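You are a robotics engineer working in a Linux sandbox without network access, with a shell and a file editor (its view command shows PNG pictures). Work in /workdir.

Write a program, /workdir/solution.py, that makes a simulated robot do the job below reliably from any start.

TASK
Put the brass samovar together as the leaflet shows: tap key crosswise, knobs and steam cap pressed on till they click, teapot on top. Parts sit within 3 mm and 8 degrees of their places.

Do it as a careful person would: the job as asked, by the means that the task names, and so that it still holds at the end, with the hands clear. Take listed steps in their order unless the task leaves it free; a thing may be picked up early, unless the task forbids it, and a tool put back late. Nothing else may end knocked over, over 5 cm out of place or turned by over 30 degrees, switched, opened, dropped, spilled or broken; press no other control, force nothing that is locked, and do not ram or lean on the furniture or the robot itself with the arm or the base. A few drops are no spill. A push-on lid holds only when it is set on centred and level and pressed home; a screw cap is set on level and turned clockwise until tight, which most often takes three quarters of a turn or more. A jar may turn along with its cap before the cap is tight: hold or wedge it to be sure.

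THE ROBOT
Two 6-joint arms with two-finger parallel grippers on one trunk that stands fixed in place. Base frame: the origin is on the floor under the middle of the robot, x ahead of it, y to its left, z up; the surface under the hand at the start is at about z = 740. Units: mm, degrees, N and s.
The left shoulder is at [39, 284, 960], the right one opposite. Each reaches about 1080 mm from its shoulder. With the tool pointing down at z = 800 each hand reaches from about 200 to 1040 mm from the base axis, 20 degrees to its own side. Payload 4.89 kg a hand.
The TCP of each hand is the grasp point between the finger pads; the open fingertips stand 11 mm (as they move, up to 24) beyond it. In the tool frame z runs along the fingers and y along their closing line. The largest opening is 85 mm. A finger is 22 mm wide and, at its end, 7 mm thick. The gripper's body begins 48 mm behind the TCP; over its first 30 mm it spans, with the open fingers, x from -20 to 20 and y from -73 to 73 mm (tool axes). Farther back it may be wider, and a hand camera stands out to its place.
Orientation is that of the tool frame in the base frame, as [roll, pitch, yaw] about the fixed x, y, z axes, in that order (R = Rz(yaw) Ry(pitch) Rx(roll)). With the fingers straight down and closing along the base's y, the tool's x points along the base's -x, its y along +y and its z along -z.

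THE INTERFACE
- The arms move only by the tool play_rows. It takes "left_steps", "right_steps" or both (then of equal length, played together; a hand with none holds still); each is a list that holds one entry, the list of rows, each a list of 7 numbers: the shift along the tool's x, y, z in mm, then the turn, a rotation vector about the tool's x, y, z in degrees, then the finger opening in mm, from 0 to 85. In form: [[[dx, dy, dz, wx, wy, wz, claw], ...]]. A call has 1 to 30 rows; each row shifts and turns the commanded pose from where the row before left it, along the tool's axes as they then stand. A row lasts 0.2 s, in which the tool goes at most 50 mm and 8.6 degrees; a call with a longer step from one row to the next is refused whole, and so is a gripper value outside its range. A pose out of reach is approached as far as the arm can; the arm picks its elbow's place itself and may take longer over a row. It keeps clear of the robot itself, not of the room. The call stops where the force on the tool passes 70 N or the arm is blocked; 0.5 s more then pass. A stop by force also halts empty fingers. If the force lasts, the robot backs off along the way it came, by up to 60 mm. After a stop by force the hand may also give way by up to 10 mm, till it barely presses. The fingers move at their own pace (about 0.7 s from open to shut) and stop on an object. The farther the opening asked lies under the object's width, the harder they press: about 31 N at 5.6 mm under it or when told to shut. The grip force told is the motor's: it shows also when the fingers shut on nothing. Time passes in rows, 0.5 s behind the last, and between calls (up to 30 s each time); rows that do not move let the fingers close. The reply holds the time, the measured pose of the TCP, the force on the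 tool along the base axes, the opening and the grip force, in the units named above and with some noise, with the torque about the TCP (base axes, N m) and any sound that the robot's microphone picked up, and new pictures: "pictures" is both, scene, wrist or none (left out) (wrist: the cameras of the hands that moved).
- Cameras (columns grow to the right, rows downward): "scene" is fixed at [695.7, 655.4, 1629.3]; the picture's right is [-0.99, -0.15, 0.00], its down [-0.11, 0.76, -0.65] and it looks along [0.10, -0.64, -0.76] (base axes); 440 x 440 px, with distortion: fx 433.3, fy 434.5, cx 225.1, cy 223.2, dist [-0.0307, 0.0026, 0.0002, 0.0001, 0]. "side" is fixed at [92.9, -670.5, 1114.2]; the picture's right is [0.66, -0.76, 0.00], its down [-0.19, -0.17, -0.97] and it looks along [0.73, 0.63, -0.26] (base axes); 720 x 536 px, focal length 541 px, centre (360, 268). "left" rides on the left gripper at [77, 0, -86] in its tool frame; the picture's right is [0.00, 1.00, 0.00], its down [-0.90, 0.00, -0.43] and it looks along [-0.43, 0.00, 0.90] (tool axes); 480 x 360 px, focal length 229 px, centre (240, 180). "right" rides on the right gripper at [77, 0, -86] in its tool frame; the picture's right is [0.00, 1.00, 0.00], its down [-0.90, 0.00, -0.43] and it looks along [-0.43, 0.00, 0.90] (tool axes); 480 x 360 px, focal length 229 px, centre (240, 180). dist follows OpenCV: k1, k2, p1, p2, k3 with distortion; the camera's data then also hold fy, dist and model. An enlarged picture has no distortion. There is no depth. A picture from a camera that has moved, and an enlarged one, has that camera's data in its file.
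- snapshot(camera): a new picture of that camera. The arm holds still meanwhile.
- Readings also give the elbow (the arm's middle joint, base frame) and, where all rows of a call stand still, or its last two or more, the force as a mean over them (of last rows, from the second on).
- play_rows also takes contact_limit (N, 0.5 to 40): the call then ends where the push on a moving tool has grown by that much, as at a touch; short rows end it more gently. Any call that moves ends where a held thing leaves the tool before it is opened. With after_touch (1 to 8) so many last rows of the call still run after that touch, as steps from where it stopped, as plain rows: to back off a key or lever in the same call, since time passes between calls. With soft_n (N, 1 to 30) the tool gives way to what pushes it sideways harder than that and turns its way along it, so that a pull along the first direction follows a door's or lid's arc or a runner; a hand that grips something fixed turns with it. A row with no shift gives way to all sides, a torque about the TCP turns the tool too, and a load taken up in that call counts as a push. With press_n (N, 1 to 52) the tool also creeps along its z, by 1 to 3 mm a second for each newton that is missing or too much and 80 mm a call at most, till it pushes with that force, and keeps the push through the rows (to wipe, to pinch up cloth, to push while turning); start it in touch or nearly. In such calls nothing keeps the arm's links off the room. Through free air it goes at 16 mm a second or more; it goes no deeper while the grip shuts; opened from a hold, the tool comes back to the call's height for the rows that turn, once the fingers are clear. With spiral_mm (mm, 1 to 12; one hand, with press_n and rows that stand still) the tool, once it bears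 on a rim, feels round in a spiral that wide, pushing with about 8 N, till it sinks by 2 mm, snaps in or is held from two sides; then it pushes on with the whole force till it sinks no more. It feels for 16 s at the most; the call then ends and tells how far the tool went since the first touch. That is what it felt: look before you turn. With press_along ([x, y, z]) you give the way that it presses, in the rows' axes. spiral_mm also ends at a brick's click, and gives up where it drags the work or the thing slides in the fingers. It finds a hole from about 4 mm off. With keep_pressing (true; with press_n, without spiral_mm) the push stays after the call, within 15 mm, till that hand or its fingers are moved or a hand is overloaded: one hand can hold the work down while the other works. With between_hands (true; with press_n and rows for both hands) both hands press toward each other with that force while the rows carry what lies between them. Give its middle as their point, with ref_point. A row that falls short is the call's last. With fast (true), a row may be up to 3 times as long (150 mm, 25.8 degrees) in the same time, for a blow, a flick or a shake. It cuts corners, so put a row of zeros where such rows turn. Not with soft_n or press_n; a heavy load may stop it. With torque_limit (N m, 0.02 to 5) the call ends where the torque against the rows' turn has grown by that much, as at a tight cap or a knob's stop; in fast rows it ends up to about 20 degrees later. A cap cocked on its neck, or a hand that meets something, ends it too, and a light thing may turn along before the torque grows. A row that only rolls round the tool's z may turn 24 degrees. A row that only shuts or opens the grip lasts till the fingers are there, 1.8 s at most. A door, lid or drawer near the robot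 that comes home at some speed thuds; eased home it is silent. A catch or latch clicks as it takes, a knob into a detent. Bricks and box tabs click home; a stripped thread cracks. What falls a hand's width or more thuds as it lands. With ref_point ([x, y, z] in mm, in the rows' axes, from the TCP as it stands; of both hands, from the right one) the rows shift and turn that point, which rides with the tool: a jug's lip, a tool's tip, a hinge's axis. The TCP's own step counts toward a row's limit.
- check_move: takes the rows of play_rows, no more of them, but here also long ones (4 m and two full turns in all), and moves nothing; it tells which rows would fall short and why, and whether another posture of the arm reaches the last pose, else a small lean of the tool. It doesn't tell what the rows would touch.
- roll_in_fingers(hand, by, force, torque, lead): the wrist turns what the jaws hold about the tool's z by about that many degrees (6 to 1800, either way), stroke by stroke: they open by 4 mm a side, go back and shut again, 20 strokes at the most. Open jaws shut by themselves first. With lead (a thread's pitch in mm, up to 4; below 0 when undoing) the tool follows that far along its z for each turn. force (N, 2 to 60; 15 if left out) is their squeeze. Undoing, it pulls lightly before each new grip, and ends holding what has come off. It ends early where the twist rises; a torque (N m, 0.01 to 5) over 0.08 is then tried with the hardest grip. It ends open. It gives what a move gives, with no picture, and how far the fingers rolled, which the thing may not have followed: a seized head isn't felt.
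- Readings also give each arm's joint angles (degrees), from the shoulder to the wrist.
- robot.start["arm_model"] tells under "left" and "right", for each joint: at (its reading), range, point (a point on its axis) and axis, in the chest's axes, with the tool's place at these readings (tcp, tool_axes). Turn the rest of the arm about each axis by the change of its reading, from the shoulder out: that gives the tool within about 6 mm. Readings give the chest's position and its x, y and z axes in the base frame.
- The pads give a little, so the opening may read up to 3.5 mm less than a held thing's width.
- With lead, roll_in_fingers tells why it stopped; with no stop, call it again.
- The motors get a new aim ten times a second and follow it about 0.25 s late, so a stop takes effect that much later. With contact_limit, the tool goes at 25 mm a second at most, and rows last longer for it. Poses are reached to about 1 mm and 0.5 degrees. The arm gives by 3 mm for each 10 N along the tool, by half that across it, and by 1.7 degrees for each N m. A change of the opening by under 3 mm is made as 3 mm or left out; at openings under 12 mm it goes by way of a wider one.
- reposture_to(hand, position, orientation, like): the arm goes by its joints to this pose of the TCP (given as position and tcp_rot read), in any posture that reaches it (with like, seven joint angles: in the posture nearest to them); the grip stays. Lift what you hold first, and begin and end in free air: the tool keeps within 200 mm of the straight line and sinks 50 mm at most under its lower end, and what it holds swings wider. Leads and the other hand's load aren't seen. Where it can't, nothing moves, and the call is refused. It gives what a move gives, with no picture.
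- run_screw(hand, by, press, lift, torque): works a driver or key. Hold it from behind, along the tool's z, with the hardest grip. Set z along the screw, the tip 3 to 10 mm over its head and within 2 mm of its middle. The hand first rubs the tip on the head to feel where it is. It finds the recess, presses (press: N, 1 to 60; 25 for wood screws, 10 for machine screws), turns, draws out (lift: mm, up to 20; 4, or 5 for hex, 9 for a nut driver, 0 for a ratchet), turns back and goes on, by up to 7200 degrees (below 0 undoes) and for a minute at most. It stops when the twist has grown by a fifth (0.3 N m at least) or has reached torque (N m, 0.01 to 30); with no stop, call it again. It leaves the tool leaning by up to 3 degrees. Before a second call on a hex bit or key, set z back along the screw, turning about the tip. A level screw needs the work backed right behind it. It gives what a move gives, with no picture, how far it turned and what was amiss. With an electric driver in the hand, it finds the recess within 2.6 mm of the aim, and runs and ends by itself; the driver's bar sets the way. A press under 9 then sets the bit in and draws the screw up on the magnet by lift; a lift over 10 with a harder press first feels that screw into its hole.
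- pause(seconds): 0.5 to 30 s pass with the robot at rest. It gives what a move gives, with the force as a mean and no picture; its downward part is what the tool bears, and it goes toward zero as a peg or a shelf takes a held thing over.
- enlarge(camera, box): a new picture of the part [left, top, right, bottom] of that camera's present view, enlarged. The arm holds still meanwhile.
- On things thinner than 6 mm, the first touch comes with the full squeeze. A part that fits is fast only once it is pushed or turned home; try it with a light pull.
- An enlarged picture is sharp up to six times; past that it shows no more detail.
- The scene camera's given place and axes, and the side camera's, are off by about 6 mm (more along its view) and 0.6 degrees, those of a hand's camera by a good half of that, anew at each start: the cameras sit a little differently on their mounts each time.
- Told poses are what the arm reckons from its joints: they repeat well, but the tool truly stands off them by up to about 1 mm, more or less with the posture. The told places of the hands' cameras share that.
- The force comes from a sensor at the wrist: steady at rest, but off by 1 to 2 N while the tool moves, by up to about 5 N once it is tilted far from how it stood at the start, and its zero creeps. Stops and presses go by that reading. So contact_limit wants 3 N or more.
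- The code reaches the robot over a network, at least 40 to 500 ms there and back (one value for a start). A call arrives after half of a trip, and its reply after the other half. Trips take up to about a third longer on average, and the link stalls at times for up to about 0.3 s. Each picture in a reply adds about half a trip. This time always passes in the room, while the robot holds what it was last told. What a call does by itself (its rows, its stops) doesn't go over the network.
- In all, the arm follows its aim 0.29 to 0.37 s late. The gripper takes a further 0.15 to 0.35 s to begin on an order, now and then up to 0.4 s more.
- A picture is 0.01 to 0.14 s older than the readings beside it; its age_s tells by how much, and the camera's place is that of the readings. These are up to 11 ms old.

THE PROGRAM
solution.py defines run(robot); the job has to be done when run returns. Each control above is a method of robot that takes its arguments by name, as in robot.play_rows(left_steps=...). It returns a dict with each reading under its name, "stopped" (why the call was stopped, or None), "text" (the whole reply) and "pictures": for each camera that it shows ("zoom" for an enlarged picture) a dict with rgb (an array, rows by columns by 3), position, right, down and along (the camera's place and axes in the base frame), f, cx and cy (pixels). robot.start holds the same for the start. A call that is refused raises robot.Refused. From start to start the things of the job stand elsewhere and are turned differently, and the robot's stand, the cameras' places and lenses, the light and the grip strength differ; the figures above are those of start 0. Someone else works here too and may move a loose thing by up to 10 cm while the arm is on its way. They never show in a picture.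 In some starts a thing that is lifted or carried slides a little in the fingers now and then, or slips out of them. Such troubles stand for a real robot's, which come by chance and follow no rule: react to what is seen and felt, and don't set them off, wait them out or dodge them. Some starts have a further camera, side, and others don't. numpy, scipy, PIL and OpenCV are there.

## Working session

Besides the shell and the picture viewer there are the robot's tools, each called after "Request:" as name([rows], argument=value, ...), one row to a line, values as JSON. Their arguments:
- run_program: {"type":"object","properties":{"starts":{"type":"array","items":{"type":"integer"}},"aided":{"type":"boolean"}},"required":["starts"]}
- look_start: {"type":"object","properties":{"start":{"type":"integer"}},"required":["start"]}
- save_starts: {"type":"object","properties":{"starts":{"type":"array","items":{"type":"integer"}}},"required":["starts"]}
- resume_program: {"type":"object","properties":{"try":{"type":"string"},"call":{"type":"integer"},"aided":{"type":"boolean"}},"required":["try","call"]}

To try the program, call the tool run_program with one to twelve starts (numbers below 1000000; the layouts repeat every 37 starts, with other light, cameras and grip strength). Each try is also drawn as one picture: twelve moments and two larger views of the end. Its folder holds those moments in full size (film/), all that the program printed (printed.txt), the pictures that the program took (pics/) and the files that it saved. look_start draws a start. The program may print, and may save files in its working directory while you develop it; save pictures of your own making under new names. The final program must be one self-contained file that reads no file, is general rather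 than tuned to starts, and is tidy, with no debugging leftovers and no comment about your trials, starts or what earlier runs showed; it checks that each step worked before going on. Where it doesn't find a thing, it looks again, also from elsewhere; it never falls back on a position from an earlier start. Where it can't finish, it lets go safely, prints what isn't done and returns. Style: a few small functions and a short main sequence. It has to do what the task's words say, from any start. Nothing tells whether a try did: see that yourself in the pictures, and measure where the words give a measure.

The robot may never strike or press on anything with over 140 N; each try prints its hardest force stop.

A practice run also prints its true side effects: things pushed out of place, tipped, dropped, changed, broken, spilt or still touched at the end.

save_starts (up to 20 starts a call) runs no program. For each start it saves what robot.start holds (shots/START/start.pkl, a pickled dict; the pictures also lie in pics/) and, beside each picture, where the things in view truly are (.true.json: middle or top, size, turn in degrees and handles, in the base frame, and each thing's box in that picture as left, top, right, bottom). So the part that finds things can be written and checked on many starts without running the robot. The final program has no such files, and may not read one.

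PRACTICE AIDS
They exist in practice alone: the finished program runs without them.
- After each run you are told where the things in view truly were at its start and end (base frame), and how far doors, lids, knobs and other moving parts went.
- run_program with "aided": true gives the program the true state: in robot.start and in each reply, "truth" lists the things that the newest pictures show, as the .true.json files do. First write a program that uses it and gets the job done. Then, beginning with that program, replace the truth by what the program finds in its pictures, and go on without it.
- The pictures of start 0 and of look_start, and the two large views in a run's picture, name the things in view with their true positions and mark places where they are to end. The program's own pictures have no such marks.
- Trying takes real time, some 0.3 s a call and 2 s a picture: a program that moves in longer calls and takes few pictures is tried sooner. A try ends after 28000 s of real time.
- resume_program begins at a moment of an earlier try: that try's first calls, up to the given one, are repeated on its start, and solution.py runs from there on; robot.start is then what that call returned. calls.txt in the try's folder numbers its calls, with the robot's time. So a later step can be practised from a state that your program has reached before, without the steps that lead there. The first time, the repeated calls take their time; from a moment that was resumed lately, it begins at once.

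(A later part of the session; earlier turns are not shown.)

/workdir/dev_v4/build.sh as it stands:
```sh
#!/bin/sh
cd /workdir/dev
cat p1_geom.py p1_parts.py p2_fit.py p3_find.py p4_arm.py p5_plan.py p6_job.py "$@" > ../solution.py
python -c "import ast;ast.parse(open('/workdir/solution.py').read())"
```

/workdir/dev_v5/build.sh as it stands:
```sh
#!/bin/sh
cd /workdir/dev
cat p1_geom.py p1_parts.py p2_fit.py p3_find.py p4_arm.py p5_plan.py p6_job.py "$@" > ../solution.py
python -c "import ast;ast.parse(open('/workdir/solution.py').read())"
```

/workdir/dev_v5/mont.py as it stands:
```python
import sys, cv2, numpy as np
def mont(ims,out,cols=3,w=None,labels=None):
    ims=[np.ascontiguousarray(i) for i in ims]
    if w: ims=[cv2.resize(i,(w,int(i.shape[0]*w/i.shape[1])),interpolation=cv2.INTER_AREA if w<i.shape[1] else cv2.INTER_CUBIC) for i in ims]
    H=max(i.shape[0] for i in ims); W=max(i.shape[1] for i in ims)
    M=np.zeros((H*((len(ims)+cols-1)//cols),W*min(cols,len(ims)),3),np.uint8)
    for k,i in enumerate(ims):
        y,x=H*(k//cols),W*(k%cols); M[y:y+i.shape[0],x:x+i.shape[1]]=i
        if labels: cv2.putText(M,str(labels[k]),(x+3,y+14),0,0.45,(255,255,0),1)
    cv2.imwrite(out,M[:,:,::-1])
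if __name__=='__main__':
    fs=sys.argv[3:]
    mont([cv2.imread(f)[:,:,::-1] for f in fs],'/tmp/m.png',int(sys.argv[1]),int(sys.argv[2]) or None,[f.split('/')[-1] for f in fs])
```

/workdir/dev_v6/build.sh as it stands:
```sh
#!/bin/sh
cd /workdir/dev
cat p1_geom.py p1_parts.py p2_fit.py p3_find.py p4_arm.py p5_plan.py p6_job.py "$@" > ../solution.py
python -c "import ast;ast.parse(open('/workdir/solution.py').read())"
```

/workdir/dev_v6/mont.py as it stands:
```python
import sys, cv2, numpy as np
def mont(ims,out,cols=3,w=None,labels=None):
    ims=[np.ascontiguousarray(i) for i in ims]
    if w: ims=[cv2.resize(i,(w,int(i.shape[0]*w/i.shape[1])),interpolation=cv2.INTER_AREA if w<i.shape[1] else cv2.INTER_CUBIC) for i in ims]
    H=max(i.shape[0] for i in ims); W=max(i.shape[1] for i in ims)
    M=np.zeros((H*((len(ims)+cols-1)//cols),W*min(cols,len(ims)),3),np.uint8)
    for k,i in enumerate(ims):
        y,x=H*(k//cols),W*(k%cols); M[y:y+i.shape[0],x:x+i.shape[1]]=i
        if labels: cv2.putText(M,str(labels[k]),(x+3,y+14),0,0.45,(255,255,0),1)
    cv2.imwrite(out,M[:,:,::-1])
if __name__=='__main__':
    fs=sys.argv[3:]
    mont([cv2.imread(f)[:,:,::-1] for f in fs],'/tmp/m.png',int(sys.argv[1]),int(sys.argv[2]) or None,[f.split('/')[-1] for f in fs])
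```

Request:
run_program(starts=[20,21,22,23,24,25,26,27,28,29])

```text
start 20: the program ran to its end; ended at 643 s after 256 calls; force stops 0; side effects: none; picture: runs/040_start20/film.png
truly, at the start (base frame, mm): fire grate middle [662.0, 16.0, 755.0], turned -19.0 degrees; samovar urn middle [913.0, 341.0, 824.0], turned 133.0 degrees; tap key middle [611.0, -72.0, 768.0], turned 41.0 degrees; samovar lid middle [911.0, -165.0, 753.0], turned -30.0 degrees; samovar crown middle [742.0, -327.0, 756.0], turned -80.0 degrees; small teapot middle [956.0, -350.0, 773.0], turned 64.0 degrees; small teapot lid middle [729.0, 401.0, 755.0], turned 62.0 degrees; lid knob middle [773.0, -159.0, 751.0], turned 142.0 degrees; lid knob middle [922.0, -10.0, 751.0], turned 137.0 degrees; steam cap middle [654.0, -406.0, 748.0], turned 54.0 degrees; key block middle [655.0, 230.0, 753.0], turned -90.0 degrees; samovar stand middle [820.0, 0.0, 767.0], turned -90.0 degrees
truly, at the end (base frame, mm): fire grate middle [821.0, 0.0, 785.0], turned -50.0 degrees; samovar urn middle [792.0, 1.0, 865.0], turned -90.0 degrees; tap key middle [731.0, 1.0, 848.0], turned -90.0 degrees; samovar lid middle [821.0, 0.0, 918.0], turned -90.0 degrees; samovar crown middle [821.0, 1.0, 951.0], turned 50.0 degrees; small teapot middle [823.0, 2.0, 986.0], turned -91.0 degrees; small teapot lid middle [822.0, 2.0, 1027.0], turned -89.0 degrees; lid knob middle [821.0, -48.0, 931.0], turned -130.0 degrees; lid knob middle [822.0, 48.0, 931.0], turned 115.0 degrees; steam cap middle [869.0, 0.0, 928.0], turned -148.0 degrees

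start 21: the program ran to its end; ended at 733 s after 274 calls; force stops 0; side effects: none; picture: runs/040_start21/film.png
truly, at the start (base frame, mm): fire grate middle [789.0, 249.0, 755.0], turned 115.0 degrees; samovar urn middle [1013.0, 219.0, 824.0], turned 28.0 degrees; tap key middle [668.0, 450.0, 768.0], turned -28.0 degrees; samovar lid middle [904.0, -247.0, 753.0], turned 135.0 degrees; samovar crown middle [743.0, -244.0, 756.0], turned -60.0 degrees; small teapot middle [883.0, -423.0, 773.0], turned -20.0 degrees; small teapot lid middle [723.0, 144.0, 755.0], turned 114.0 degrees; lid knob middle [677.0, -25.0, 751.0], turned 114.0 degrees; lid knob middle [664.0, -117.0, 751.0], turned -87.0 degrees; steam cap middle [919.0, 27.0, 748.0], turned 26.0 degrees; key block middle [655.0, 230.0, 753.0], turned -90.0 degrees; samovar stand middle [820.0, 0.0, 767.0], turned -90.0 degrees
truly, at the end (base frame, mm): fire grate middle [819.0, 0.0, 785.0], turned -135.0 degrees; samovar urn middle [792.0, 0.0, 865.0], turned -90.0 degrees; tap key middle [730.0, 0.0, 848.0], turned -90.0 degrees; samovar lid middle [821.0, -1.0, 918.0], turned -90.0 degrees; samovar crown middle [821.0, 0.0, 951.0], turned 66.0 degrees; small teapot middle [822.0, 0.0, 986.0], turned -90.0 degrees; small teapot lid middle [822.0, 0.0, 1027.0], turned -156.0 degrees; lid knob middle [821.0, 47.0, 931.0], turned 124.0 degrees; lid knob middle [822.0, -49.0, 931.0], turned -130.0 degrees; steam cap middle [869.0, 0.0, 928.0], turned -136.0 degrees

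start 22: the program ran to its end; ended at 659 s after 254 calls; force stops 0; side effects: none; picture: runs/040_start22/film.png
truly, at the start (base frame, mm): fire grate middle [632.0, 111.0, 755.0], turned -138.0 degrees; samovar urn middle [921.0, 241.0, 824.0], turned -47.0 degrees; tap key middle [638.0, 348.0, 768.0], turned 178.0 degrees; samovar lid middle [869.0, -232.0, 753.0], turned 19.0 degrees; samovar crown middle [646.0, -374.0, 756.0], turned -87.0 degrees; small teapot middle [800.0, -401.0, 773.0], turned 144.0 degrees; small teapot lid middle [734.0, 364.0, 755.0], turned -165.0 degrees; lid knob middle [663.0, -284.0, 751.0], turned 67.0 degrees; lid knob middle [801.0, -105.0, 751.0], turned 167.0 degrees; steam cap middle [611.0, -120.0, 748.0], turned -118.0 degrees; key block middle [655.0, 230.0, 753.0], turned -90.0 degrees; samovar stand middle [820.0, 0.0, 767.0], turned -90.0 degrees
truly, at the end (base frame, mm): fire grate middle [820.0, -1.0, 785.0], turned 33.0 degrees; samovar urn middle [791.0, 0.0, 865.0], turned -90.0 degrees; tap key middle [729.0, 0.0, 848.0], turned 90.0 degrees; samovar lid middle [820.0, -1.0, 918.0], turned -92.0 degrees; samovar crown middle [820.0, 0.0, 951.0], turned 74.0 degrees; small teapot middle [819.0, 0.0, 986.0], turned -91.0 degrees; small teapot lid middle [819.0, 0.0, 1027.0], turned -96.0 degrees; lid knob middle [819.0, -49.0, 931.0], turned -130.0 degrees; lid knob middle [822.0, 47.0, 931.0], turned 122.0 degrees; steam cap middle [868.0, -2.0, 928.0], turned -160.0 degrees

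start 23: the program ran to its end; ended at 610 s after 235 calls; force stops 0; side effects: none; picture: runs/040_start23/film.png
truly, at the start (base frame, mm): fire grate middle [634.0, -154.0, 755.0], turned -161.0 degrees; samovar urn middle [873.0, 262.0, 824.0], turned -155.0 degrees; tap key middle [717.0, 243.0, 768.0], turned -95.0 degrees; samovar lid middle [918.0, -197.0, 753.0], turned 1.0 degrees; samovar crown middle [748.0, -231.0, 756.0], turned 27.0 degrees; small teapot middle [724.0, -502.0, 773.0], turned -161.0 degrees; small teapot lid middle [650.0, 396.0, 755.0], turned -62.0 degrees; lid knob middle [891.0, -367.0, 751.0], turned -103.0 degrees; lid knob middle [735.0, 91.0, 751.0], turned 0.0 degrees; steam cap middle [638.0, 55.0, 748.0], turned -23.0 degrees; key block middle [655.0, 180.0, 753.0], turned -90.0 degrees; samovar stand middle [820.0, -50.0, 767.0], turned -90.0 degrees
truly, at the end (base frame, mm): fire grate middle [820.0, -50.0, 785.0], turned -171.0 degrees; samovar urn middle [793.0, -51.0, 865.0], turned -89.0 degrees; tap key middle [731.0, -53.0, 848.0], turned -89.0 degrees; samovar lid middle [822.0, -50.0, 918.0], turned -88.0 degrees; samovar crown middle [821.0, -50.0, 951.0], turned -32.0 degrees; small teapot middle [822.0, -50.0, 986.0], turned -89.0 degrees; small teapot lid middle [821.0, -49.0, 1027.0], turned 148.0 degrees; lid knob middle [824.0, -98.0, 931.0], turned -130.0 degrees; lid knob middle [821.0, -2.0, 931.0], turned 115.0 degrees; steam cap middle [870.0, -49.0, 928.0], turned 165.0 degrees

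start 24: the program ran to its end; ended at 495 s after 222 calls; force stops 0; side effects: none; picture: runs/040_start24/film.png
truly, at the start (base frame, mm): fire grate middle [646.0, 132.0, 755.0], turned -147.0 degrees; samovar urn middle [1034.0, 285.0, 824.0], turned -32.0 degrees; tap key middle [838.0, 220.0, 768.0], turned -162.0 degrees; samovar lid middle [782.0, -119.0, 753.0], turned -80.0 degrees; samovar crown middle [671.0, -368.0, 756.0], turned 121.0 degrees; small teapot middle [870.0, -325.0, 773.0], turned -42.0 degrees; small teapot lid middle [785.0, 447.0, 755.0], turned -31.0 degrees; lid knob middle [730.0, 257.0, 751.0], turned 51.0 degrees; lid knob middle [731.0, 127.0, 751.0], turned 2.0 degrees; steam cap middle [688.0, 33.0, 748.0], turned -51.0 degrees; key block middle [655.0, 330.0, 753.0], turned -90.0 degrees; samovar stand middle [820.0, 100.0, 767.0], turned -90.0 degrees
truly, at the end (base frame, mm): fire grate middle [821.0, 100.0, 785.0], turned -156.0 degrees; samovar urn middle [791.0, 98.0, 865.0], turned -90.0 degrees; tap key middle [729.0, 99.0, 848.0], turned -90.0 degrees; samovar lid middle [821.0, 99.0, 918.0], turned -85.0 degrees; samovar crown middle [671.0, -368.0, 756.0], turned 121.0 degrees; small teapot middle [870.0, -325.0, 773.0], turned -42.0 degrees; small teapot lid middle [785.0, 447.0, 755.0], turned -31.0 degrees; lid knob middle [816.0, 147.0, 931.0], turned 145.0 degrees; lid knob middle [825.0, 51.0, 932.0], turned -155.0 degrees; steam cap middle [688.0, 33.0, 748.0], turned -51.0 degrees; key block middle [655.0, 330.0, 753.0], turned -90.0 degrees
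Stopped, because the right knob is nowhere to be seen. Not in place: right knob, steam cap, crown, teapot, teapot lid.

start 25: the program ran to its end; ended at 730 s after 261 calls; force stops 0; side effects: none; picture: runs/040_start25/film.png
truly, at the start (base frame, mm): fire grate middle [798.0, 133.0, 755.0], turned 120.0 degrees; samovar urn middle [1028.0, 230.0, 824.0], turned 3.0 degrees; tap key middle [656.0, 325.0, 768.0], turned 38.0 degrees; samovar lid middle [709.0, -209.0, 753.0], turned -170.0 degrees; samovar crown middle [700.0, -345.0, 756.0], turned 93.0 degrees; small teapot middle [869.0, -389.0, 773.0], turned -134.0 degrees; small teapot lid middle [825.0, 245.0, 755.0], turned -46.0 degrees; lid knob middle [603.0, -219.0, 751.0], turned -180.0 degrees; lid knob middle [705.0, -1.0, 751.0], turned -125.0 degrees; steam cap middle [624.0, -401.0, 748.0], turned 42.0 degrees; key block middle [655.0, 230.0, 753.0], turned -90.0 degrees; samovar stand middle [820.0, 0.0, 767.0], turned -90.0 degrees
truly, at the end (base frame, mm): fire grate middle [820.0, 0.0, 785.0], turned 131.0 degrees; samovar urn middle [792.0, -1.0, 865.0], turned -90.0 degrees; tap key middle [730.0, -1.0, 848.0], turned -90.0 degrees; samovar lid middle [821.0, 0.0, 918.0], turned -90.0 degrees; samovar crown middle [821.0, 0.0, 951.0], turned -127.0 degrees; small teapot middle [821.0, 0.0, 986.0], turned -91.0 degrees; small teapot lid middle [821.0, -1.0, 1027.0], turned -58.0 degrees; lid knob middle [821.0, -48.0, 931.0], turned -130.0 degrees; lid knob middle [820.0, 48.0, 931.0], turned 107.0 degrees; steam cap middle [869.0, 0.0, 928.0], turned 134.0 degrees

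start 26: the program ran to its end; ended at 978 s after 343 calls; force stops 0; side effects: none; picture: runs/040_start26/film.png
truly, at the start (base frame, mm): fire grate middle [699.0, -162.0, 755.0], turned 147.0 degrees; samovar urn middle [958.0, 104.0, 824.0], turned -88.0 degrees; tap key middle [833.0, 289.0, 768.0], turned -158.0 degrees; samovar lid middle [862.0, -304.0, 753.0], turned -109.0 degrees; samovar crown middle [747.0, -473.0, 756.0], turned 4.0 degrees; small teapot middle [899.0, -564.0, 773.0], turned -8.0 degrees; small teapot lid middle [693.0, -19.0, 755.0], turned 12.0 degrees; lid knob middle [778.0, -156.0, 751.0], turned 159.0 degrees; lid knob middle [719.0, -273.0, 751.0], turned 146.0 degrees; steam cap middle [890.0, -411.0, 748.0], turned -13.0 degrees; key block middle [705.0, 130.0, 753.0], turned -90.0 degrees
truly, at the end (base frame, mm): fire grate middle [870.0, -101.0, 785.0], turned -3.0 degrees; samovar urn middle [841.0, -99.0, 865.0], turned -91.0 degrees; tap key middle [779.0, -99.0, 848.0], turned -90.0 degrees; samovar lid middle [869.0, -98.0, 918.0], turned -90.0 degrees; samovar crown middle [870.0, -99.0, 951.0], turned 125.0 degrees; small teapot middle [871.0, -98.0, 986.0], turned -91.0 degrees; small teapot lid middle [870.0, -99.0, 1027.0], turned -38.0 degrees; lid knob middle [869.0, -50.0, 931.0], turned 154.0 degrees; lid knob middle [869.0, -146.0, 931.0], turned -129.0 degrees; steam cap middle [917.0, -98.0, 928.0], turned 108.0 degrees

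start 27: the program ran to its end; ended at 673 s after 268 calls; force stops 0; side effects: none; picture: runs/040_start27/film.png
truly, at the start (base frame, mm): fire grate middle [640.0, 27.0, 755.0], turned -9.0 degrees; samovar urn middle [895.0, 196.0, 824.0], turned -114.0 degrees; tap key middle [715.0, 163.0, 768.0], turned -93.0 degrees; samovar lid middle [940.0, -249.0, 753.0], turned 82.0 degrees; samovar crown middle [666.0, -248.0, 756.0], turned -30.0 degrees; small teapot middle [918.0, -428.0, 773.0], turned -31.0 degrees; small teapot lid middle [786.0, 414.0, 755.0], turned -15.0 degrees; lid knob middle [757.0, -351.0, 751.0], turned -123.0 degrees; lid knob middle [818.0, -218.0, 751.0], turned 94.0 degrees; steam cap middle [707.0, 6.0, 748.0], turned -15.0 degrees; key block middle [655.0, 180.0, 753.0], turned -90.0 degrees; samovar stand middle [820.0, -50.0, 767.0], turned -90.0 degrees
truly, at the end (base frame, mm): fire grate middle [820.0, -50.0, 785.0], turned -9.0 degrees; samovar urn middle [791.0, -51.0, 865.0], turned -90.0 degrees; tap key middle [730.0, -51.0, 848.0], turned -90.0 degrees; samovar lid middle [820.0, -50.0, 918.0], turned -90.0 degrees; samovar crown middle [821.0, -51.0, 951.0], turned 110.0 degrees; small teapot middle [822.0, -49.0, 986.0], turned -90.0 degrees; small teapot lid middle [821.0, -50.0, 1027.0], turned -96.0 degrees; lid knob middle [820.0, -98.0, 931.0], turned -130.0 degrees; lid knob middle [820.0, -2.0, 931.0], turned 129.0 degrees; steam cap middle [868.0, -50.0, 928.0], turned -28.0 degrees

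start 28: the program ran to its end; ended at 601 s after 230 calls; force stops 0; side effects: none; picture: runs/040_start28/film.png
truly, at the start (base frame, mm): fire grate middle [656.0, 199.0, 755.0], turned -83.0 degrees; samovar urn middle [938.0, 369.0, 824.0], turned 105.0 degrees; tap key middle [948.0, 129.0, 768.0], turned 111.0 degrees; samovar lid middle [835.0, -108.0, 753.0], turned 107.0 degrees; samovar crown middle [741.0, -371.0, 756.0], turned 171.0 degrees; small teapot middle [879.0, -335.0, 773.0], turned 51.0 degrees; small teapot lid middle [710.0, 500.0, 755.0], turned -135.0 degrees; lid knob middle [677.0, 22.0, 751.0], turned 9.0 degrees; lid knob middle [775.0, 228.0, 751.0], turned 38.0 degrees; steam cap middle [664.0, -35.0, 748.0], turned -140.0 degrees; key block middle [655.0, 280.0, 753.0], turned -90.0 degrees; samovar stand middle [820.0, 50.0, 767.0], turned -90.0 degrees
truly, at the end (base frame, mm): fire grate middle [820.0, 50.0, 785.0], turned -3.0 degrees; samovar urn middle [791.0, 50.0, 865.0], turned -90.0 degrees; tap key middle [729.0, 50.0, 848.0], turned 90.0 degrees; samovar lid middle [819.0, 49.0, 918.0], turned -90.0 degrees; samovar crown middle [820.0, 49.0, 951.0], turned 100.0 degrees; small teapot middle [820.0, 49.0, 986.0], turned -91.0 degrees; small teapot lid middle [820.0, 48.0, 1027.0], turned 94.0 degrees; lid knob middle [819.0, 1.0, 931.0], turned -111.0 degrees; lid knob middle [820.0, 97.0, 931.0], turned 129.0 degrees; steam cap middle [867.0, 48.0, 928.0], turned 149.0 degrees; key block middle [655.0, 280.0, 753.0], turned -90.0 degrees

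start 29: the program ran to its end; ended at 640 s after 265 calls; force stops 0; side effects: none; picture: runs/040_start29/film.png
truly, at the start (base frame, mm): fire grate middle [689.0, -103.0, 755.0], turned -68.0 degrees; samovar urn middle [897.0, 138.0, 824.0], turned 28.0 degrees; tap key middle [610.0, -18.0, 768.0], turned 51.0 degrees; samovar lid middle [815.0, -264.0, 753.0], turned -117.0 degrees; samovar crown middle [660.0, -330.0, 756.0], turned -60.0 degrees; small teapot middle [879.0, -458.0, 773.0], turned -58.0 degrees; small teapot lid middle [710.0, 218.0, 755.0], turned -112.0 degrees; lid knob middle [964.0, -81.0, 751.0], turned 67.0 degrees; lid knob middle [601.0, -76.0, 751.0], turned -48.0 degrees; steam cap middle [744.0, -432.0, 748.0], turned 96.0 degrees; key block middle [655.0, 130.0, 753.0], turned -90.0 degrees
truly, at the end (base frame, mm): fire grate middle [821.0, -100.0, 785.0], turned -48.0 degrees; samovar urn middle [792.0, -100.0, 865.0], turned -91.0 degrees; tap key middle [731.0, -98.0, 848.0], turned -91.0 degrees; samovar lid middle [821.0, -101.0, 918.0], turned -92.0 degrees; samovar crown middle [821.0, -100.0, 951.0], turned 79.0 degrees; small teapot middle [822.0, -99.0, 986.0], turned -91.0 degrees; small teapot lid middle [821.0, -100.0, 1027.0], turned -133.0 degrees; lid knob middle [823.0, -53.0, 931.0], turned 145.0 degrees; lid knob middle [820.0, -149.0, 931.0], turned -132.0 degrees; steam cap middle [869.0, -103.0, 928.0], turned 41.0 degrees
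```

View /workdir/runs/040_start24/film.png

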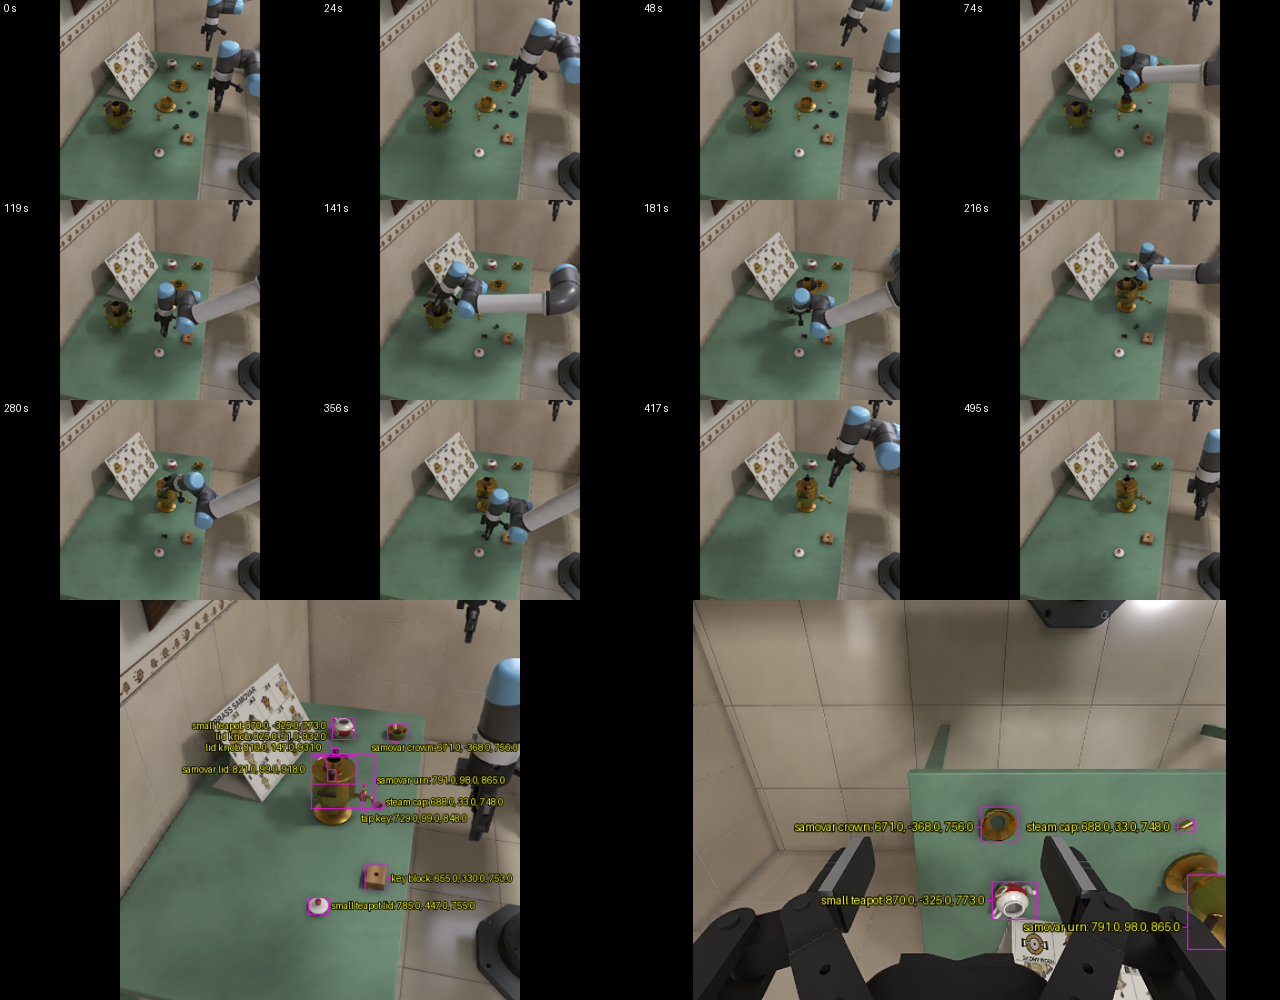

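```bash
cd /workdir/runs/040_start24; ls; ls pics | tail -80 | tr '\n' ' '; sed -n 120,225p calls.txt | cut -c1-200
```

```text
calls.txt
film
film.png
pics
printed.txt
solution.py
116_zoom.json 116_zoom.png 119_zoom.json 119_zoom.png 126_zoom.json 126_zoom.png 127_zoom.json 127_zoom.png 134_zoom.json 134_zoom.png 137_zoom.json 137_zoom.png 145_zoom.json 145_zoom.png 146_zoom.json 146_zoom.png 160_zoom.json 160_zoom.png 168_zoom.json 168_zoom.png 178_left.json 178_left.png 179_zoom.json 179_zoom.png 181_zoom.json 181_zoom.png 189_zoom.json 189_zoom.png 190_zoom.json 190_zoom.png 203_zoom.json 203_zoom.png 206_zoom.json 206_zoom.png 211_zoom.json 211_zoom.png 221_left.json 221_left.png 223_left.json 223_left.png 224_zoom.json 224_zoom.png 227_right.json 227_right.png 229_right.json 229_right.png 233_left.json 233_left.png 235_left.json 235_left.png 236_zoom.json 236_zoom.png 237_zoom.json 237_zoom.png 239_left.json 239_left.png 240_zoom.json 240_zoom.png 242_left.json 242_left.png 246_right.json 246_right.png 247_zoom.json 247_zoom.png 249_right.json 249_right.png 250_zoom.json 250_zoom.png 251_zoom.json 251_zoom.png 252_zoom.json 252_zoom.png 253_zoom.json 253_zoom.png 255_right.json 255_right.png 256_zoom.json 256_zoom.png 258_right.json 258_right.png 120 273.3 s play_rows
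121 274.7 s play_rows
122 276.1 s play_rows
123 277.5 s play_rows
124 278.8 s play_rows
125 280.2 s play_rows
126 281.6 s play_rows
127 283.0 s play_rows
128 285.2 s play_rows
129 287.2 s play_rows
130 292.4 s play_rows
131 292.5 s enlarge
132 294.9 s play_rows
133 301.1 s play_rows
134 302.9 s play_rows
135 304.5 s play_rows
136 315.3 s play_rows
137 316.5 s play_rows
138 316.6 s enlarge
139 318.1 s play_rows
140 329.1 s play_rows
141 330.3 s play_rows
142 332.4 s play_rows
143 334.2 s play_rows
144 336.2 s play_rows
145 340.4 s play_rows
146 340.4 s snapshot
147 340.6 s enlarge
148 347.1 s play_rows
149 347.2 s enlarge
150 349.6 s play_rows
151 355.8 s play_rows
152 357.8 s play_rows
153 359.4 s play_rows
154 368.2 s play_rows
155 369.8 s play_rows
156 369.9 s enlarge
157 370.1 s enlarge
158 371.9 s play_rows
159 375.7 s play_rows
160 377.1 s play_rows
161 378.4 s play_rows
162 379.8 s play_rows
163 381.2 s play_rows
164 382.6 s play_rows
165 384.0 s play_rows
166 385.4 s play_rows
167 387.6 s play_rows
168 389.5 s play_rows
169 389.6 s enlarge
170 391.4 s play_rows
171 392.9 s play_rows
172 392.9 s enlarge
173 395.8 s play_rows
174 398.2 s play_rows
175 399.2 s play_rows
176 399.3 s enlarge
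177 401.8 s play_rows
178 402.8 s play_rows
179 404.1 s play_rows
180 405.9 s play_rows
181 408.1 s play_rows
182 410.1 s play_rows
183 416.9 s play_rows
184 418.9 s play_rows
185 419.0 s snapshot
186 423.1 s play_rows
187 423.2 s snapshot
188 423.4 s enlarge
189 428.5 s play_rows
190 432.3 s play_rows
191 432.4 s snapshot
192 436.4 s play_rows
193 436.5 s snapshot
194 441.4 s play_rows
195 446.4 s play_rows
196 446.5 s snapshot
197 450.8 s play_rows
198 450.9 s snapshot
199 451.1 s enlarge
200 451.4 s enlarge
201 457.1 s play_rows
202 457.1 s snapshot
203 457.3 s enlarge
204 461.8 s play_rows
205 461.9 s snapshot
206 466.1 s play_rows
207 471.1 s play_rows
208 471.2 s snapshot
209 471.4 s enlarge
210 475.9 s play_rows
211 475.9 s snapshot
212 476.1 s enlarge
213 476.4 s enlarge
214 476.7 s enlarge
215 477.0 s enlarge
216 482.7 s play_rows
217 482.8 s snapshot
218 482.9 s enlarge
219 487.4 s play_rows
220 487.4 s snapshot
221 490.5 s play_rows
222 494.7 s play_rows
```

```bash
cd /workdir/runs/040_start24/pics; python /workdir/dev/mont.py 4 400 126_zoom.png 127_zoom.png 134_zoom.png 145_zoom.png 146_zoom.png 160_zoom.png 168_zoom.png 181_zoom.png 189_zoom.png 190_zoom.png 203_zoom.png 206_zoom.png 211_zoom.png; cat /workdir/dev/dbg.py
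```

```text
# ======== development only
import pickle, traceback, time as _time
np.set_printoptions(precision=1, suppress=True, linewidth=200)
LOG = []; STATE = dict(t=0, n=0)
def say(*a): print('%5.0f #%d' % (STATE['t'], STATE['n']), *a, file=open('dbg.txt', 'a'))
def overlay(view, solids, pose, others, label):
    im = view.rgb.copy()
    try:
        P = Probes(view, solids, pose, others); o, w = P.match(np.zeros(len(P.pixels)), 1.5)
        for p, k in zip(P.pixels, w): cv2.circle(im, tuple(np.rint(p * 8).astype(int)), 6, (0, 255, 255) if k > .3 else (255, 0, 255), -1, cv2.LINE_AA, 3)
    except Exception: pass
    cv2.putText(im, label, (4, 18), 0, .6, (255, 255, 0), 2)
    cv2.imwrite('f%03d.jpg' % STATE['n'], im[..., ::-1])
def pack(view): return dict(rgb=view.rgb, f=view.f, c=view.centre, tool=view.tool, camera=view.camera, gap=view.gap)
_fit = fit
def fit(view, solids, pose, spread, frame=None, others=()):
    r = _fit(view, solids, pose, spread, frame, others); STATE.setdefault('fits', []).append((view, solids, others, r)); return r
_locate = locate
def locate(view, part, pose, spread, frame, others):
    STATE['fits'] = []; found = None
    try:
        found = _locate(view, part, pose, spread, frame, others); return found
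    finally:
        F = shift(*pose[:3, 3]) if frame is None or spread[1] != .5 else frame
        kind = 'seat ' if spread is IN_SEAT else 'table' if spread[0] == 2.5 else 'hand ' if spread[1] == .5 else 'put  '
        if STATE['fits']:
            got = STATE['fits'][0][3][0] if found is None else found
            d = inv(F) @ got @ inv(pose) @ F
            say('  look', kind, part.name, 'sup', ' '.join('%.2f' % f[3][1] for f in STATE['fits']), 'd', d[:3, 3], turn_of(d), 'at', got[:3, 3], 'FAILED' * (found is None))
            overlay(view, part.solids, got, others, '%d %s %s' % (STATE['n'], kind, part.name))
            LOG.append(dict(kind=kind, n=STATE['n'], name=part.name, view=pack(view), pose=pose, spread=spread, frame=frame, got=got, others=[(NAME[id(s)], p) for s, p in others]))
        else: say('  look', kind, part.name, 'out of sight')
_true_turn = true_turn
def true_turn(view, part, pose, others):
    r = _true_turn(view, part, pose, others); a = None if r is None else round(turn_of(inv(pose) @ r)[2])
    if a != 0: say('  TURN', part.name, a)
    return r
NAME = {}
_samovar = samovar
def samovar():
    r = _samovar(); NAME.update({id(p.solids): p.name for p in r}); return r
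_View = View.__init__
def _init(self, picture, tool, mount, gap): _View(self, picture, tool, mount, gap); self.gap = gap
View.__init__ = _init
_identify = identify
def identify(masks, point, missing, known, fallen):
    STATE['fits'] = []; t = _time.time(); full = _identify(masks, point, missing, known, fallen); r = full[1:] if full[0] > DOUBTFUL else None
    say('  blob', point[:2], r and (r[0].name, str(r[0].middle(r[1])), 'tilt %.0f yaw %.0f' % (angle_between(r[1][:3, 2], Z), np.degrees(np.arctan2(r[1][1, 0], r[1][0, 0])))), ' %.2f %.0fs' % (full[0], _time.time() - t))
    overlay(masks.view, r[0].solids if r else [Block((0,0,0),(1,1,1))], r[1] if r else np.eye(4), bodies(known), '%d %s' % (STATE['n'], r and r[0].name))
    LOG.append(dict(kind='blob', n=STATE['n'], view=pack(masks.view), point=point, missing=[p.name for p in missing], others=[(p.name, p.pose) for p in known], got=r and (r[0].name, r[1])))
    return full
def _desc(side, T):
    z = T[:3, 2]; q, sp, _ = posture(side, T)
    return 'az%.0f tilt%.0f q6 %.0f sp%.0f' % (np.degrees(np.arctan2(z[1], z[0])), angle_between(z, -Z), q[5], sp)
_plan = plan
def plan(room, part, seat):
    t = _time.time(); r = _plan(room, part, seat)
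    say('PLAN', part.name, r[0], 'w', r[2], 'SEAT' if r[3] is seat else ('rest', r[3][:3, 3], round(r[3][2, 2])), _desc(r[0], part.pose @ r[1]), '->', _desc(r[0], r[3] @ r[1]), '%.1fs' % (_time.time() - t))
    return r
_read = Arm.read
def read(self, reply): _read(self, reply); self.text = reply["text"]
Arm.read = read
_play = Arm.play
def play(self, poses, **o):
    try: r = _play(self, poses, **o)
    except Trouble: say('    SLIP at', self.pose[:3, 3], self.text.split('stopped')[-1][:30], [l for l in self.text.split('\n') if 'heard' in l]); raise
    odd = [l for l in self.text.split('\n') if not l.startswith(('left', 'right', 'chest', 't:', 'stopped'))]
    short = r and ('touch' if 'as was asked' in r else 'STOP ' + r)
    if r or o or odd or STATE.get('pressing'): say('    ' + (STATE.get('pressing') or ('lower' if o else 'move')), 'z %.1f' % self.pose[2, 3], 'to go', (poses[-1] - self.pose)[:3, 3], 'F', self.force, 'gap', self.gap, short or '', odd or '')
    return r
Arm.play = play
def _wrap(name):
    inner = getattr(Arm, name)
    def outer(*a, **k):
        STATE['pressing'] = name
        try: return inner(*a, **k)
        finally: STATE['pressing'] = False
    setattr(Arm, name, outer)
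_wrap('press'); _wrap('feel_down')
def _loud(name):
    inner = getattr(Fitter, name)
    def outer(*a, **k):
        if name != 'move': say('DO', name)
        try: return inner(*a, **k)
        except Trouble as e: say('TROUBLE in', name, ':', e); raise
    setattr(Fitter, name, outer)
for _n in 'move', 'put_back', 'press_home', 'pull', 'free': _loud(_n)
_plan_pull = plan_pull
def plan_pull(room, part):
    r = _plan_pull(room, part); say('PLAN pull', part.name, r[0], 'w %.0f' % r[1], r[2][:3, 3], '->', r[3][:3, 3], _desc(r[0], r[2])); return r
_calibrate = Arm.calibrate
def calibrate(self):
    STATE['fits'] = []; before = self.mount; _calibrate(self); d = inv(before) @ self.mount
    say('CAL', self.side, '%.2f' % max(f[3][1] for f in STATE['fits']), len(STATE['fits']), d[:3, 3], turn_of(d))
Arm.calibrate = calibrate
_blob = Masks.blob
_scan = Fitter.scan
def scan(self, arm, sightings):
    known = [(p.name, p.pose) for p in self.room.known()]; say('SCAN', arm.side, arm.pose[:3, 3], 'missing', len(self.room.missing())); n = STATE['n']; STATE['gap'] = arm.gap
    m = _scan(self, arm, sightings); LOG.append(dict(kind='scan', n=n, view=pack(m.view), green=arm.green, others=known)); return m
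Fitter.scan = scan
_chart = Room.chart
def chart(self, survey):
    _chart(self, survey); LOG.append(dict(kind='chart', n=STATE['n'], leaflet=self.leaflet, spots=self.spots, inland=self.inland, others=[(p.name, p.pose) for p in self.known()]))
Room.chart = chart
class Spy:
    def __init__(self, robot): self.robot = robot; self.start = robot.start; self.Refused = robot.Refused
    def __getattr__(self, name):
        def call(**k):
            r = getattr(self.robot, name)(**k); STATE['n'] += 1; STATE['t'] = r.get('t', STATE['t']); return r
        return call
_run = run
def run(robot):
    try: _run(Spy(robot))
    except Exception: say(traceback.format_exc()); print(traceback.format_exc()[-300:])
    say('END'); pickle.dump(LOG, open('log.pkl', 'wb'))
```

View /tmp/m.png

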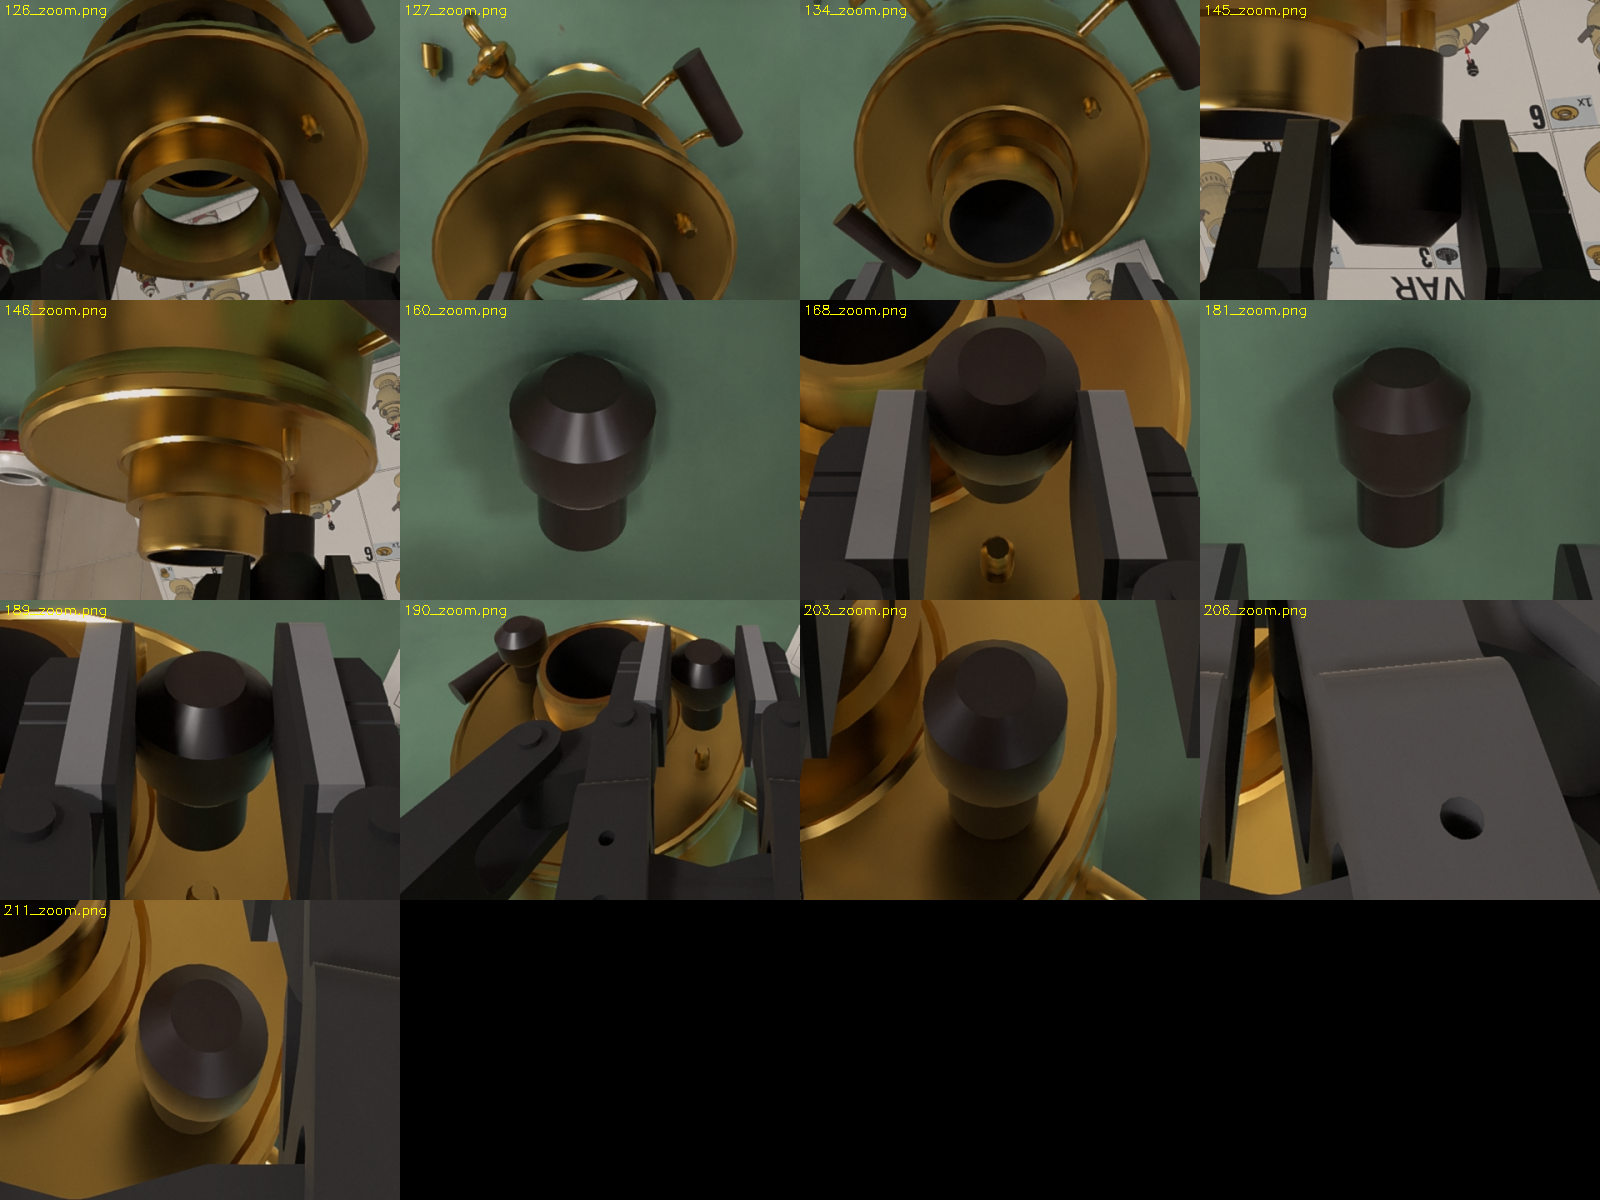

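```bash
cd /workdir/dev && cp /workdir/solution.py /workdir/final_v6.py && ./build.sh dbg.py
```

```text
(no output)
```

Request:
run_program(starts=[24])

```text
start 24: the program ran to its end; ended at 1105 s after 351 calls; force stops 0; side effects: none; picture: runs/041_start24/film.png
truly, at the start (base frame, mm): fire grate middle [646.0, 132.0, 755.0], turned -147.0 degrees; samovar urn middle [1034.0, 285.0, 824.0], turned -32.0 degrees; tap key middle [838.0, 220.0, 768.0], turned -162.0 degrees; samovar lid middle [782.0, -119.0, 753.0], turned -80.0 degrees; samovar crown middle [671.0, -368.0, 756.0], turned 121.0 degrees; small teapot middle [870.0, -325.0, 773.0], turned -42.0 degrees; small teapot lid middle [785.0, 447.0, 755.0], turned -31.0 degrees; lid knob middle [730.0, 257.0, 751.0], turned 51.0 degrees; lid knob middle [731.0, 127.0, 751.0], turned 2.0 degrees; steam cap middle [688.0, 33.0, 748.0], turned -51.0 degrees; key block middle [655.0, 330.0, 753.0], turned -90.0 degrees; samovar stand middle [820.0, 100.0, 767.0], turned -90.0 degrees
truly, at the end (base frame, mm): fire grate middle [820.0, 100.0, 785.0], turned 73.0 degrees; samovar urn middle [791.0, 99.0, 865.0], turned -89.0 degrees; tap key middle [730.0, 98.0, 848.0], turned -89.0 degrees; samovar lid middle [820.0, 100.0, 918.0], turned -88.0 degrees; samovar crown middle [820.0, 99.0, 951.0], turned -104.0 degrees; small teapot middle [820.0, 100.0, 986.0], turned -89.0 degrees; small teapot lid middle [820.0, 100.0, 1027.0], turned 10.0 degrees; lid knob middle [819.0, 148.0, 931.0], turned 131.0 degrees; lid knob middle [822.0, 52.0, 931.0], turned -127.0 degrees; steam cap middle [868.0, 101.0, 928.0], turned -167.0 degrees; key block middle [655.0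, 330.0, 753.0], turned -90.0 degrees
```

```bash
cd /workdir/runs/040_start24/pics; for n in 134 189 190 203 206 211; do echo $n; cat ${n}_zoom.json | tr -d ' \n' | cut -c1-400; echo; done; ls ../film; sed -n 150,184p ../calls.txt | tr '\n' ';'; cat /workdir/dev/show.sh
```

```text
134
{"position":[752.8,154.6,1064.6],"right":[0.6431,0.7657,0.0007],"down":[0.6275,-0.5275,0.5727],"along":[0.4389,-0.3679,-0.8197],"f":493.1,"cx":238.9,"cy":247.8,"age_s":0.039}

189
{"position":[749.9,-1.2,1068.5],"right":[0.5716,-0.8205,0.002],"down":[-0.4813,-0.3372,-0.8091],"along":[0.6645,0.4615,-0.5877],"f":1099.7,"cx":235.2,"cy":-86.4,"age_s":0.037}

190
{"position":[749.9,-1.2,1068.5],"right":[0.5716,-0.8205,0.002],"down":[-0.4813,-0.3372,-0.8091],"along":[0.6645,0.4615,-0.5877],"f":509.1,"cx":358.9,"cy":-22.2,"age_s":0.023}

203
{"position":[749.8,-2.0,1085.9],"right":[0.5798,-0.8147,0.004],"down":[-0.4711,-0.3394,-0.8142],"along":[0.6647,0.4702,-0.5806],"f":1309.2,"cx":231.4,"cy":-394.3,"age_s":0.049}

206
{"position":[748.6,17.7,1139.8],"right":[0.6771,-0.7359,0.0042],"down":[-0.471,-0.4378,-0.7658],"along":[0.5654,0.5165,-0.6431],"f":1374.6,"cx":54.0,"cy":-570.0,"age_s":0.04}

211
{"position":[747.5,17.3,1139.7],"right":[0.6771,-0.7359,0.0039],"down":[-0.4712,-0.4377,-0.7657],"along":[0.5652,0.5167,-0.6431],"f":1374.6,"cx":54.0,"cy":-564.0,"age_s":0.046}

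00_0s.png
01_24s.png
02_48s.png
03_74s.png
04_119s.png
05_141s.png
06_181s.png
07_216s.png
08_280s.png
09_356s.png
10_417s.png
11_495s.png
150 349.6 s play_rows;151 355.8 s play_rows;152 357.8 s play_rows;153 359.4 s play_rows;154 368.2 s play_rows;155 369.8 s play_rows;156 369.9 s enlarge;157 370.1 s enlarge;158 371.9 s play_rows;159 375.7 s play_rows;160 377.1 s play_rows;161 378.4 s play_rows;162 379.8 s play_rows;163 381.2 s play_rows;164 382.6 s play_rows;165 384.0 s play_rows;166 385.4 s play_rows;167 387.6 s play_rows;168 389.5 s play_rows;169 389.6 s enlarge;170 391.4 s play_rows;171 392.9 s play_rows;172 392.9 s enlarge;173 395.8 s play_rows;174 398.2 s play_rows;175 399.2 s play_rows;176 399.3 s enlarge;177 401.8 s play_rows;178 402.8 s play_rows;179 404.1 s play_rows;180 405.9 s play_rows;181 408.1 s play_rows;182 410.1 s play_rows;183 416.9 s play_rows;184 418.9 s play_rows;#!/bin/sh
grep -v ' blob \|  press \|  feel_down ' /workdir/runs/$1/dbg.txt | cut -c1-170
```

```bash
cat > /workdir/solution.py <<'E'
def run(robot):
    print("\n".join(l for l in robot.start["text"].split("\n") if not l.startswith(("chest","right","left_elbow"))))
E
```

```text
(no output)
```

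Request:
resume_program(try="040_start24", call=170)

```text
start 24: the program ran to its end; ended at 391 s after 0 calls; force stops 0; side effects: none; picture: runs/042_start24/film.png
truly, at the start (base frame, mm): fire grate middle [646.0, 132.0, 755.0], turned -147.0 degrees; samovar urn middle [1034.0, 285.0, 824.0], turned -32.0 degrees; tap key middle [838.0, 220.0, 768.0], turned -162.0 degrees; samovar lid middle [782.0, -119.0, 753.0], turned -80.0 degrees; samovar crown middle [671.0, -368.0, 756.0], turned 121.0 degrees; small teapot middle [870.0, -325.0, 773.0], turned -42.0 degrees; small teapot lid middle [785.0, 447.0, 755.0], turned -31.0 degrees; lid knob middle [730.0, 257.0, 751.0], turned 51.0 degrees; lid knob middle [731.0, 127.0, 751.0], turned 2.0 degrees; steam cap middle [688.0, 33.0, 748.0], turned -51.0 degrees; key block middle [655.0, 330.0, 753.0], turned -90.0 degrees; samovar stand middle [820.0, 100.0, 767.0], turned -90.0 degrees
truly, at the end (base frame, mm): fire grate middle [821.0, 100.0, 785.0], turned -156.0 degrees; samovar urn middle [791.0, 98.0, 865.0], turned -90.0 degrees; tap key middle [729.0, 99.0, 848.0], turned -90.0 degrees; samovar lid middle [821.0, 99.0, 918.0], turned -85.0 degrees; samovar crown middle [671.0, -368.0, 756.0], turned 121.0 degrees; small teapot middle [870.0, -325.0, 773.0], turned -42.0 degrees; small teapot lid middle [785.0, 447.0, 755.0], turned -31.0 degrees; lid knob middle [816.0, 147.0, 931.0], turned 145.0 degrees; lid knob middle [825.0, 51.0, 932.0], turned -155.0 degrees; steam cap middle [688.0, 33.0, 748.0], turned -51.0 degrees; samovar stand middle [820.0, 100.0, 767.0], turned -90.0 degrees; leaflet middle [1102.0, -124.0, 873.0], turned -101.0 degrees;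 key block middle [655.0, 330.0, 753.0], turned -90.0 degrees
t: 391.4
left_position: [795.8, 60.7, 1045.8]
left_tcp_rot: [178.6, -75.6, 44.0]
left_ft_force: [-0.3, 4.1, 0.5]
left_torque: [-0.13, 0.03, -0.45]
left_finger_gap: 0.0
left_grasp_force: 24.8
left_joint angles: [32.5, 52.4, 0.0, 65.6, 163.0, 159.4, -136.5]
left hand out of reach, approached as far as the arm can: row 4 (row 4: the arm would meet the robot's body; short by 10.0 mm and 3.0 degrees)
left joints allow a turn about the tool's z of: [40.0, -310.0]
```

Request:
resume_program(try="040_start24", call=171)

```text
start 24: the program ran to its end; ended at 393 s after 0 calls; force stops 0; side effects: none; picture: runs/043_start24/film.png
truly, at the start (base frame, mm): fire grate middle [646.0, 132.0, 755.0], turned -147.0 degrees; samovar urn middle [1034.0, 285.0, 824.0], turned -32.0 degrees; tap key middle [838.0, 220.0, 768.0], turned -162.0 degrees; samovar lid middle [782.0, -119.0, 753.0], turned -80.0 degrees; samovar crown middle [671.0, -368.0, 756.0], turned 121.0 degrees; small teapot middle [870.0, -325.0, 773.0], turned -42.0 degrees; small teapot lid middle [785.0, 447.0, 755.0], turned -31.0 degrees; lid knob middle [730.0, 257.0, 751.0], turned 51.0 degrees; lid knob middle [731.0, 127.0, 751.0], turned 2.0 degrees; steam cap middle [688.0, 33.0, 748.0], turned -51.0 degrees; key block middle [655.0, 330.0, 753.0], turned -90.0 degrees; samovar stand middle [820.0, 100.0, 767.0], turned -90.0 degrees
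truly, at the end (base frame, mm): samovar urn middle [791.0, 98.0, 865.0], turned -90.0 degrees; tap key middle [729.0, 99.0, 848.0], turned -90.0 degrees; samovar lid middle [821.0, 99.0, 918.0], turned -85.0 degrees; samovar crown middle [671.0, -368.0, 756.0], turned 121.0 degrees; small teapot middle [870.0, -325.0, 773.0], turned -42.0 degrees; small teapot lid middle [785.0, 447.0, 755.0], turned -31.0 degrees; lid knob middle [816.0, 147.0, 931.0], turned 145.0 degrees; lid knob middle [825.0, 51.0, 932.0], turned -155.0 degrees; steam cap middle [688.0, 33.0, 748.0], turned -51.0 degrees; samovar stand middle [820.0, 100.0, 767.0], turned -90.0 degrees; leaflet middle [1102.0, -124.0, 873.0], turned -101.0 degrees; key block middle [655.0, 330.0, 753.0], turned -90.0 degrees
t: 392.9
left_position: [795.9, 60.5, 1045.8]
left_tcp_rot: [178.7, -75.4, 43.9]
left_ft_force: [-0.5, 3.7, 0.9]
left_mean force: [-0.38, 3.89, 0.77]
left_torque: [-0.15, 0.04, -0.42]
left_finger_gap: 0.0
left_grasp_force: 25.4
left_joint angles: [32.5, 52.3, 0.0, 65.7, 162.7, 159.3, -136.3]
left joints allow a turn about the tool's z of: [40.0, -310.0]
```

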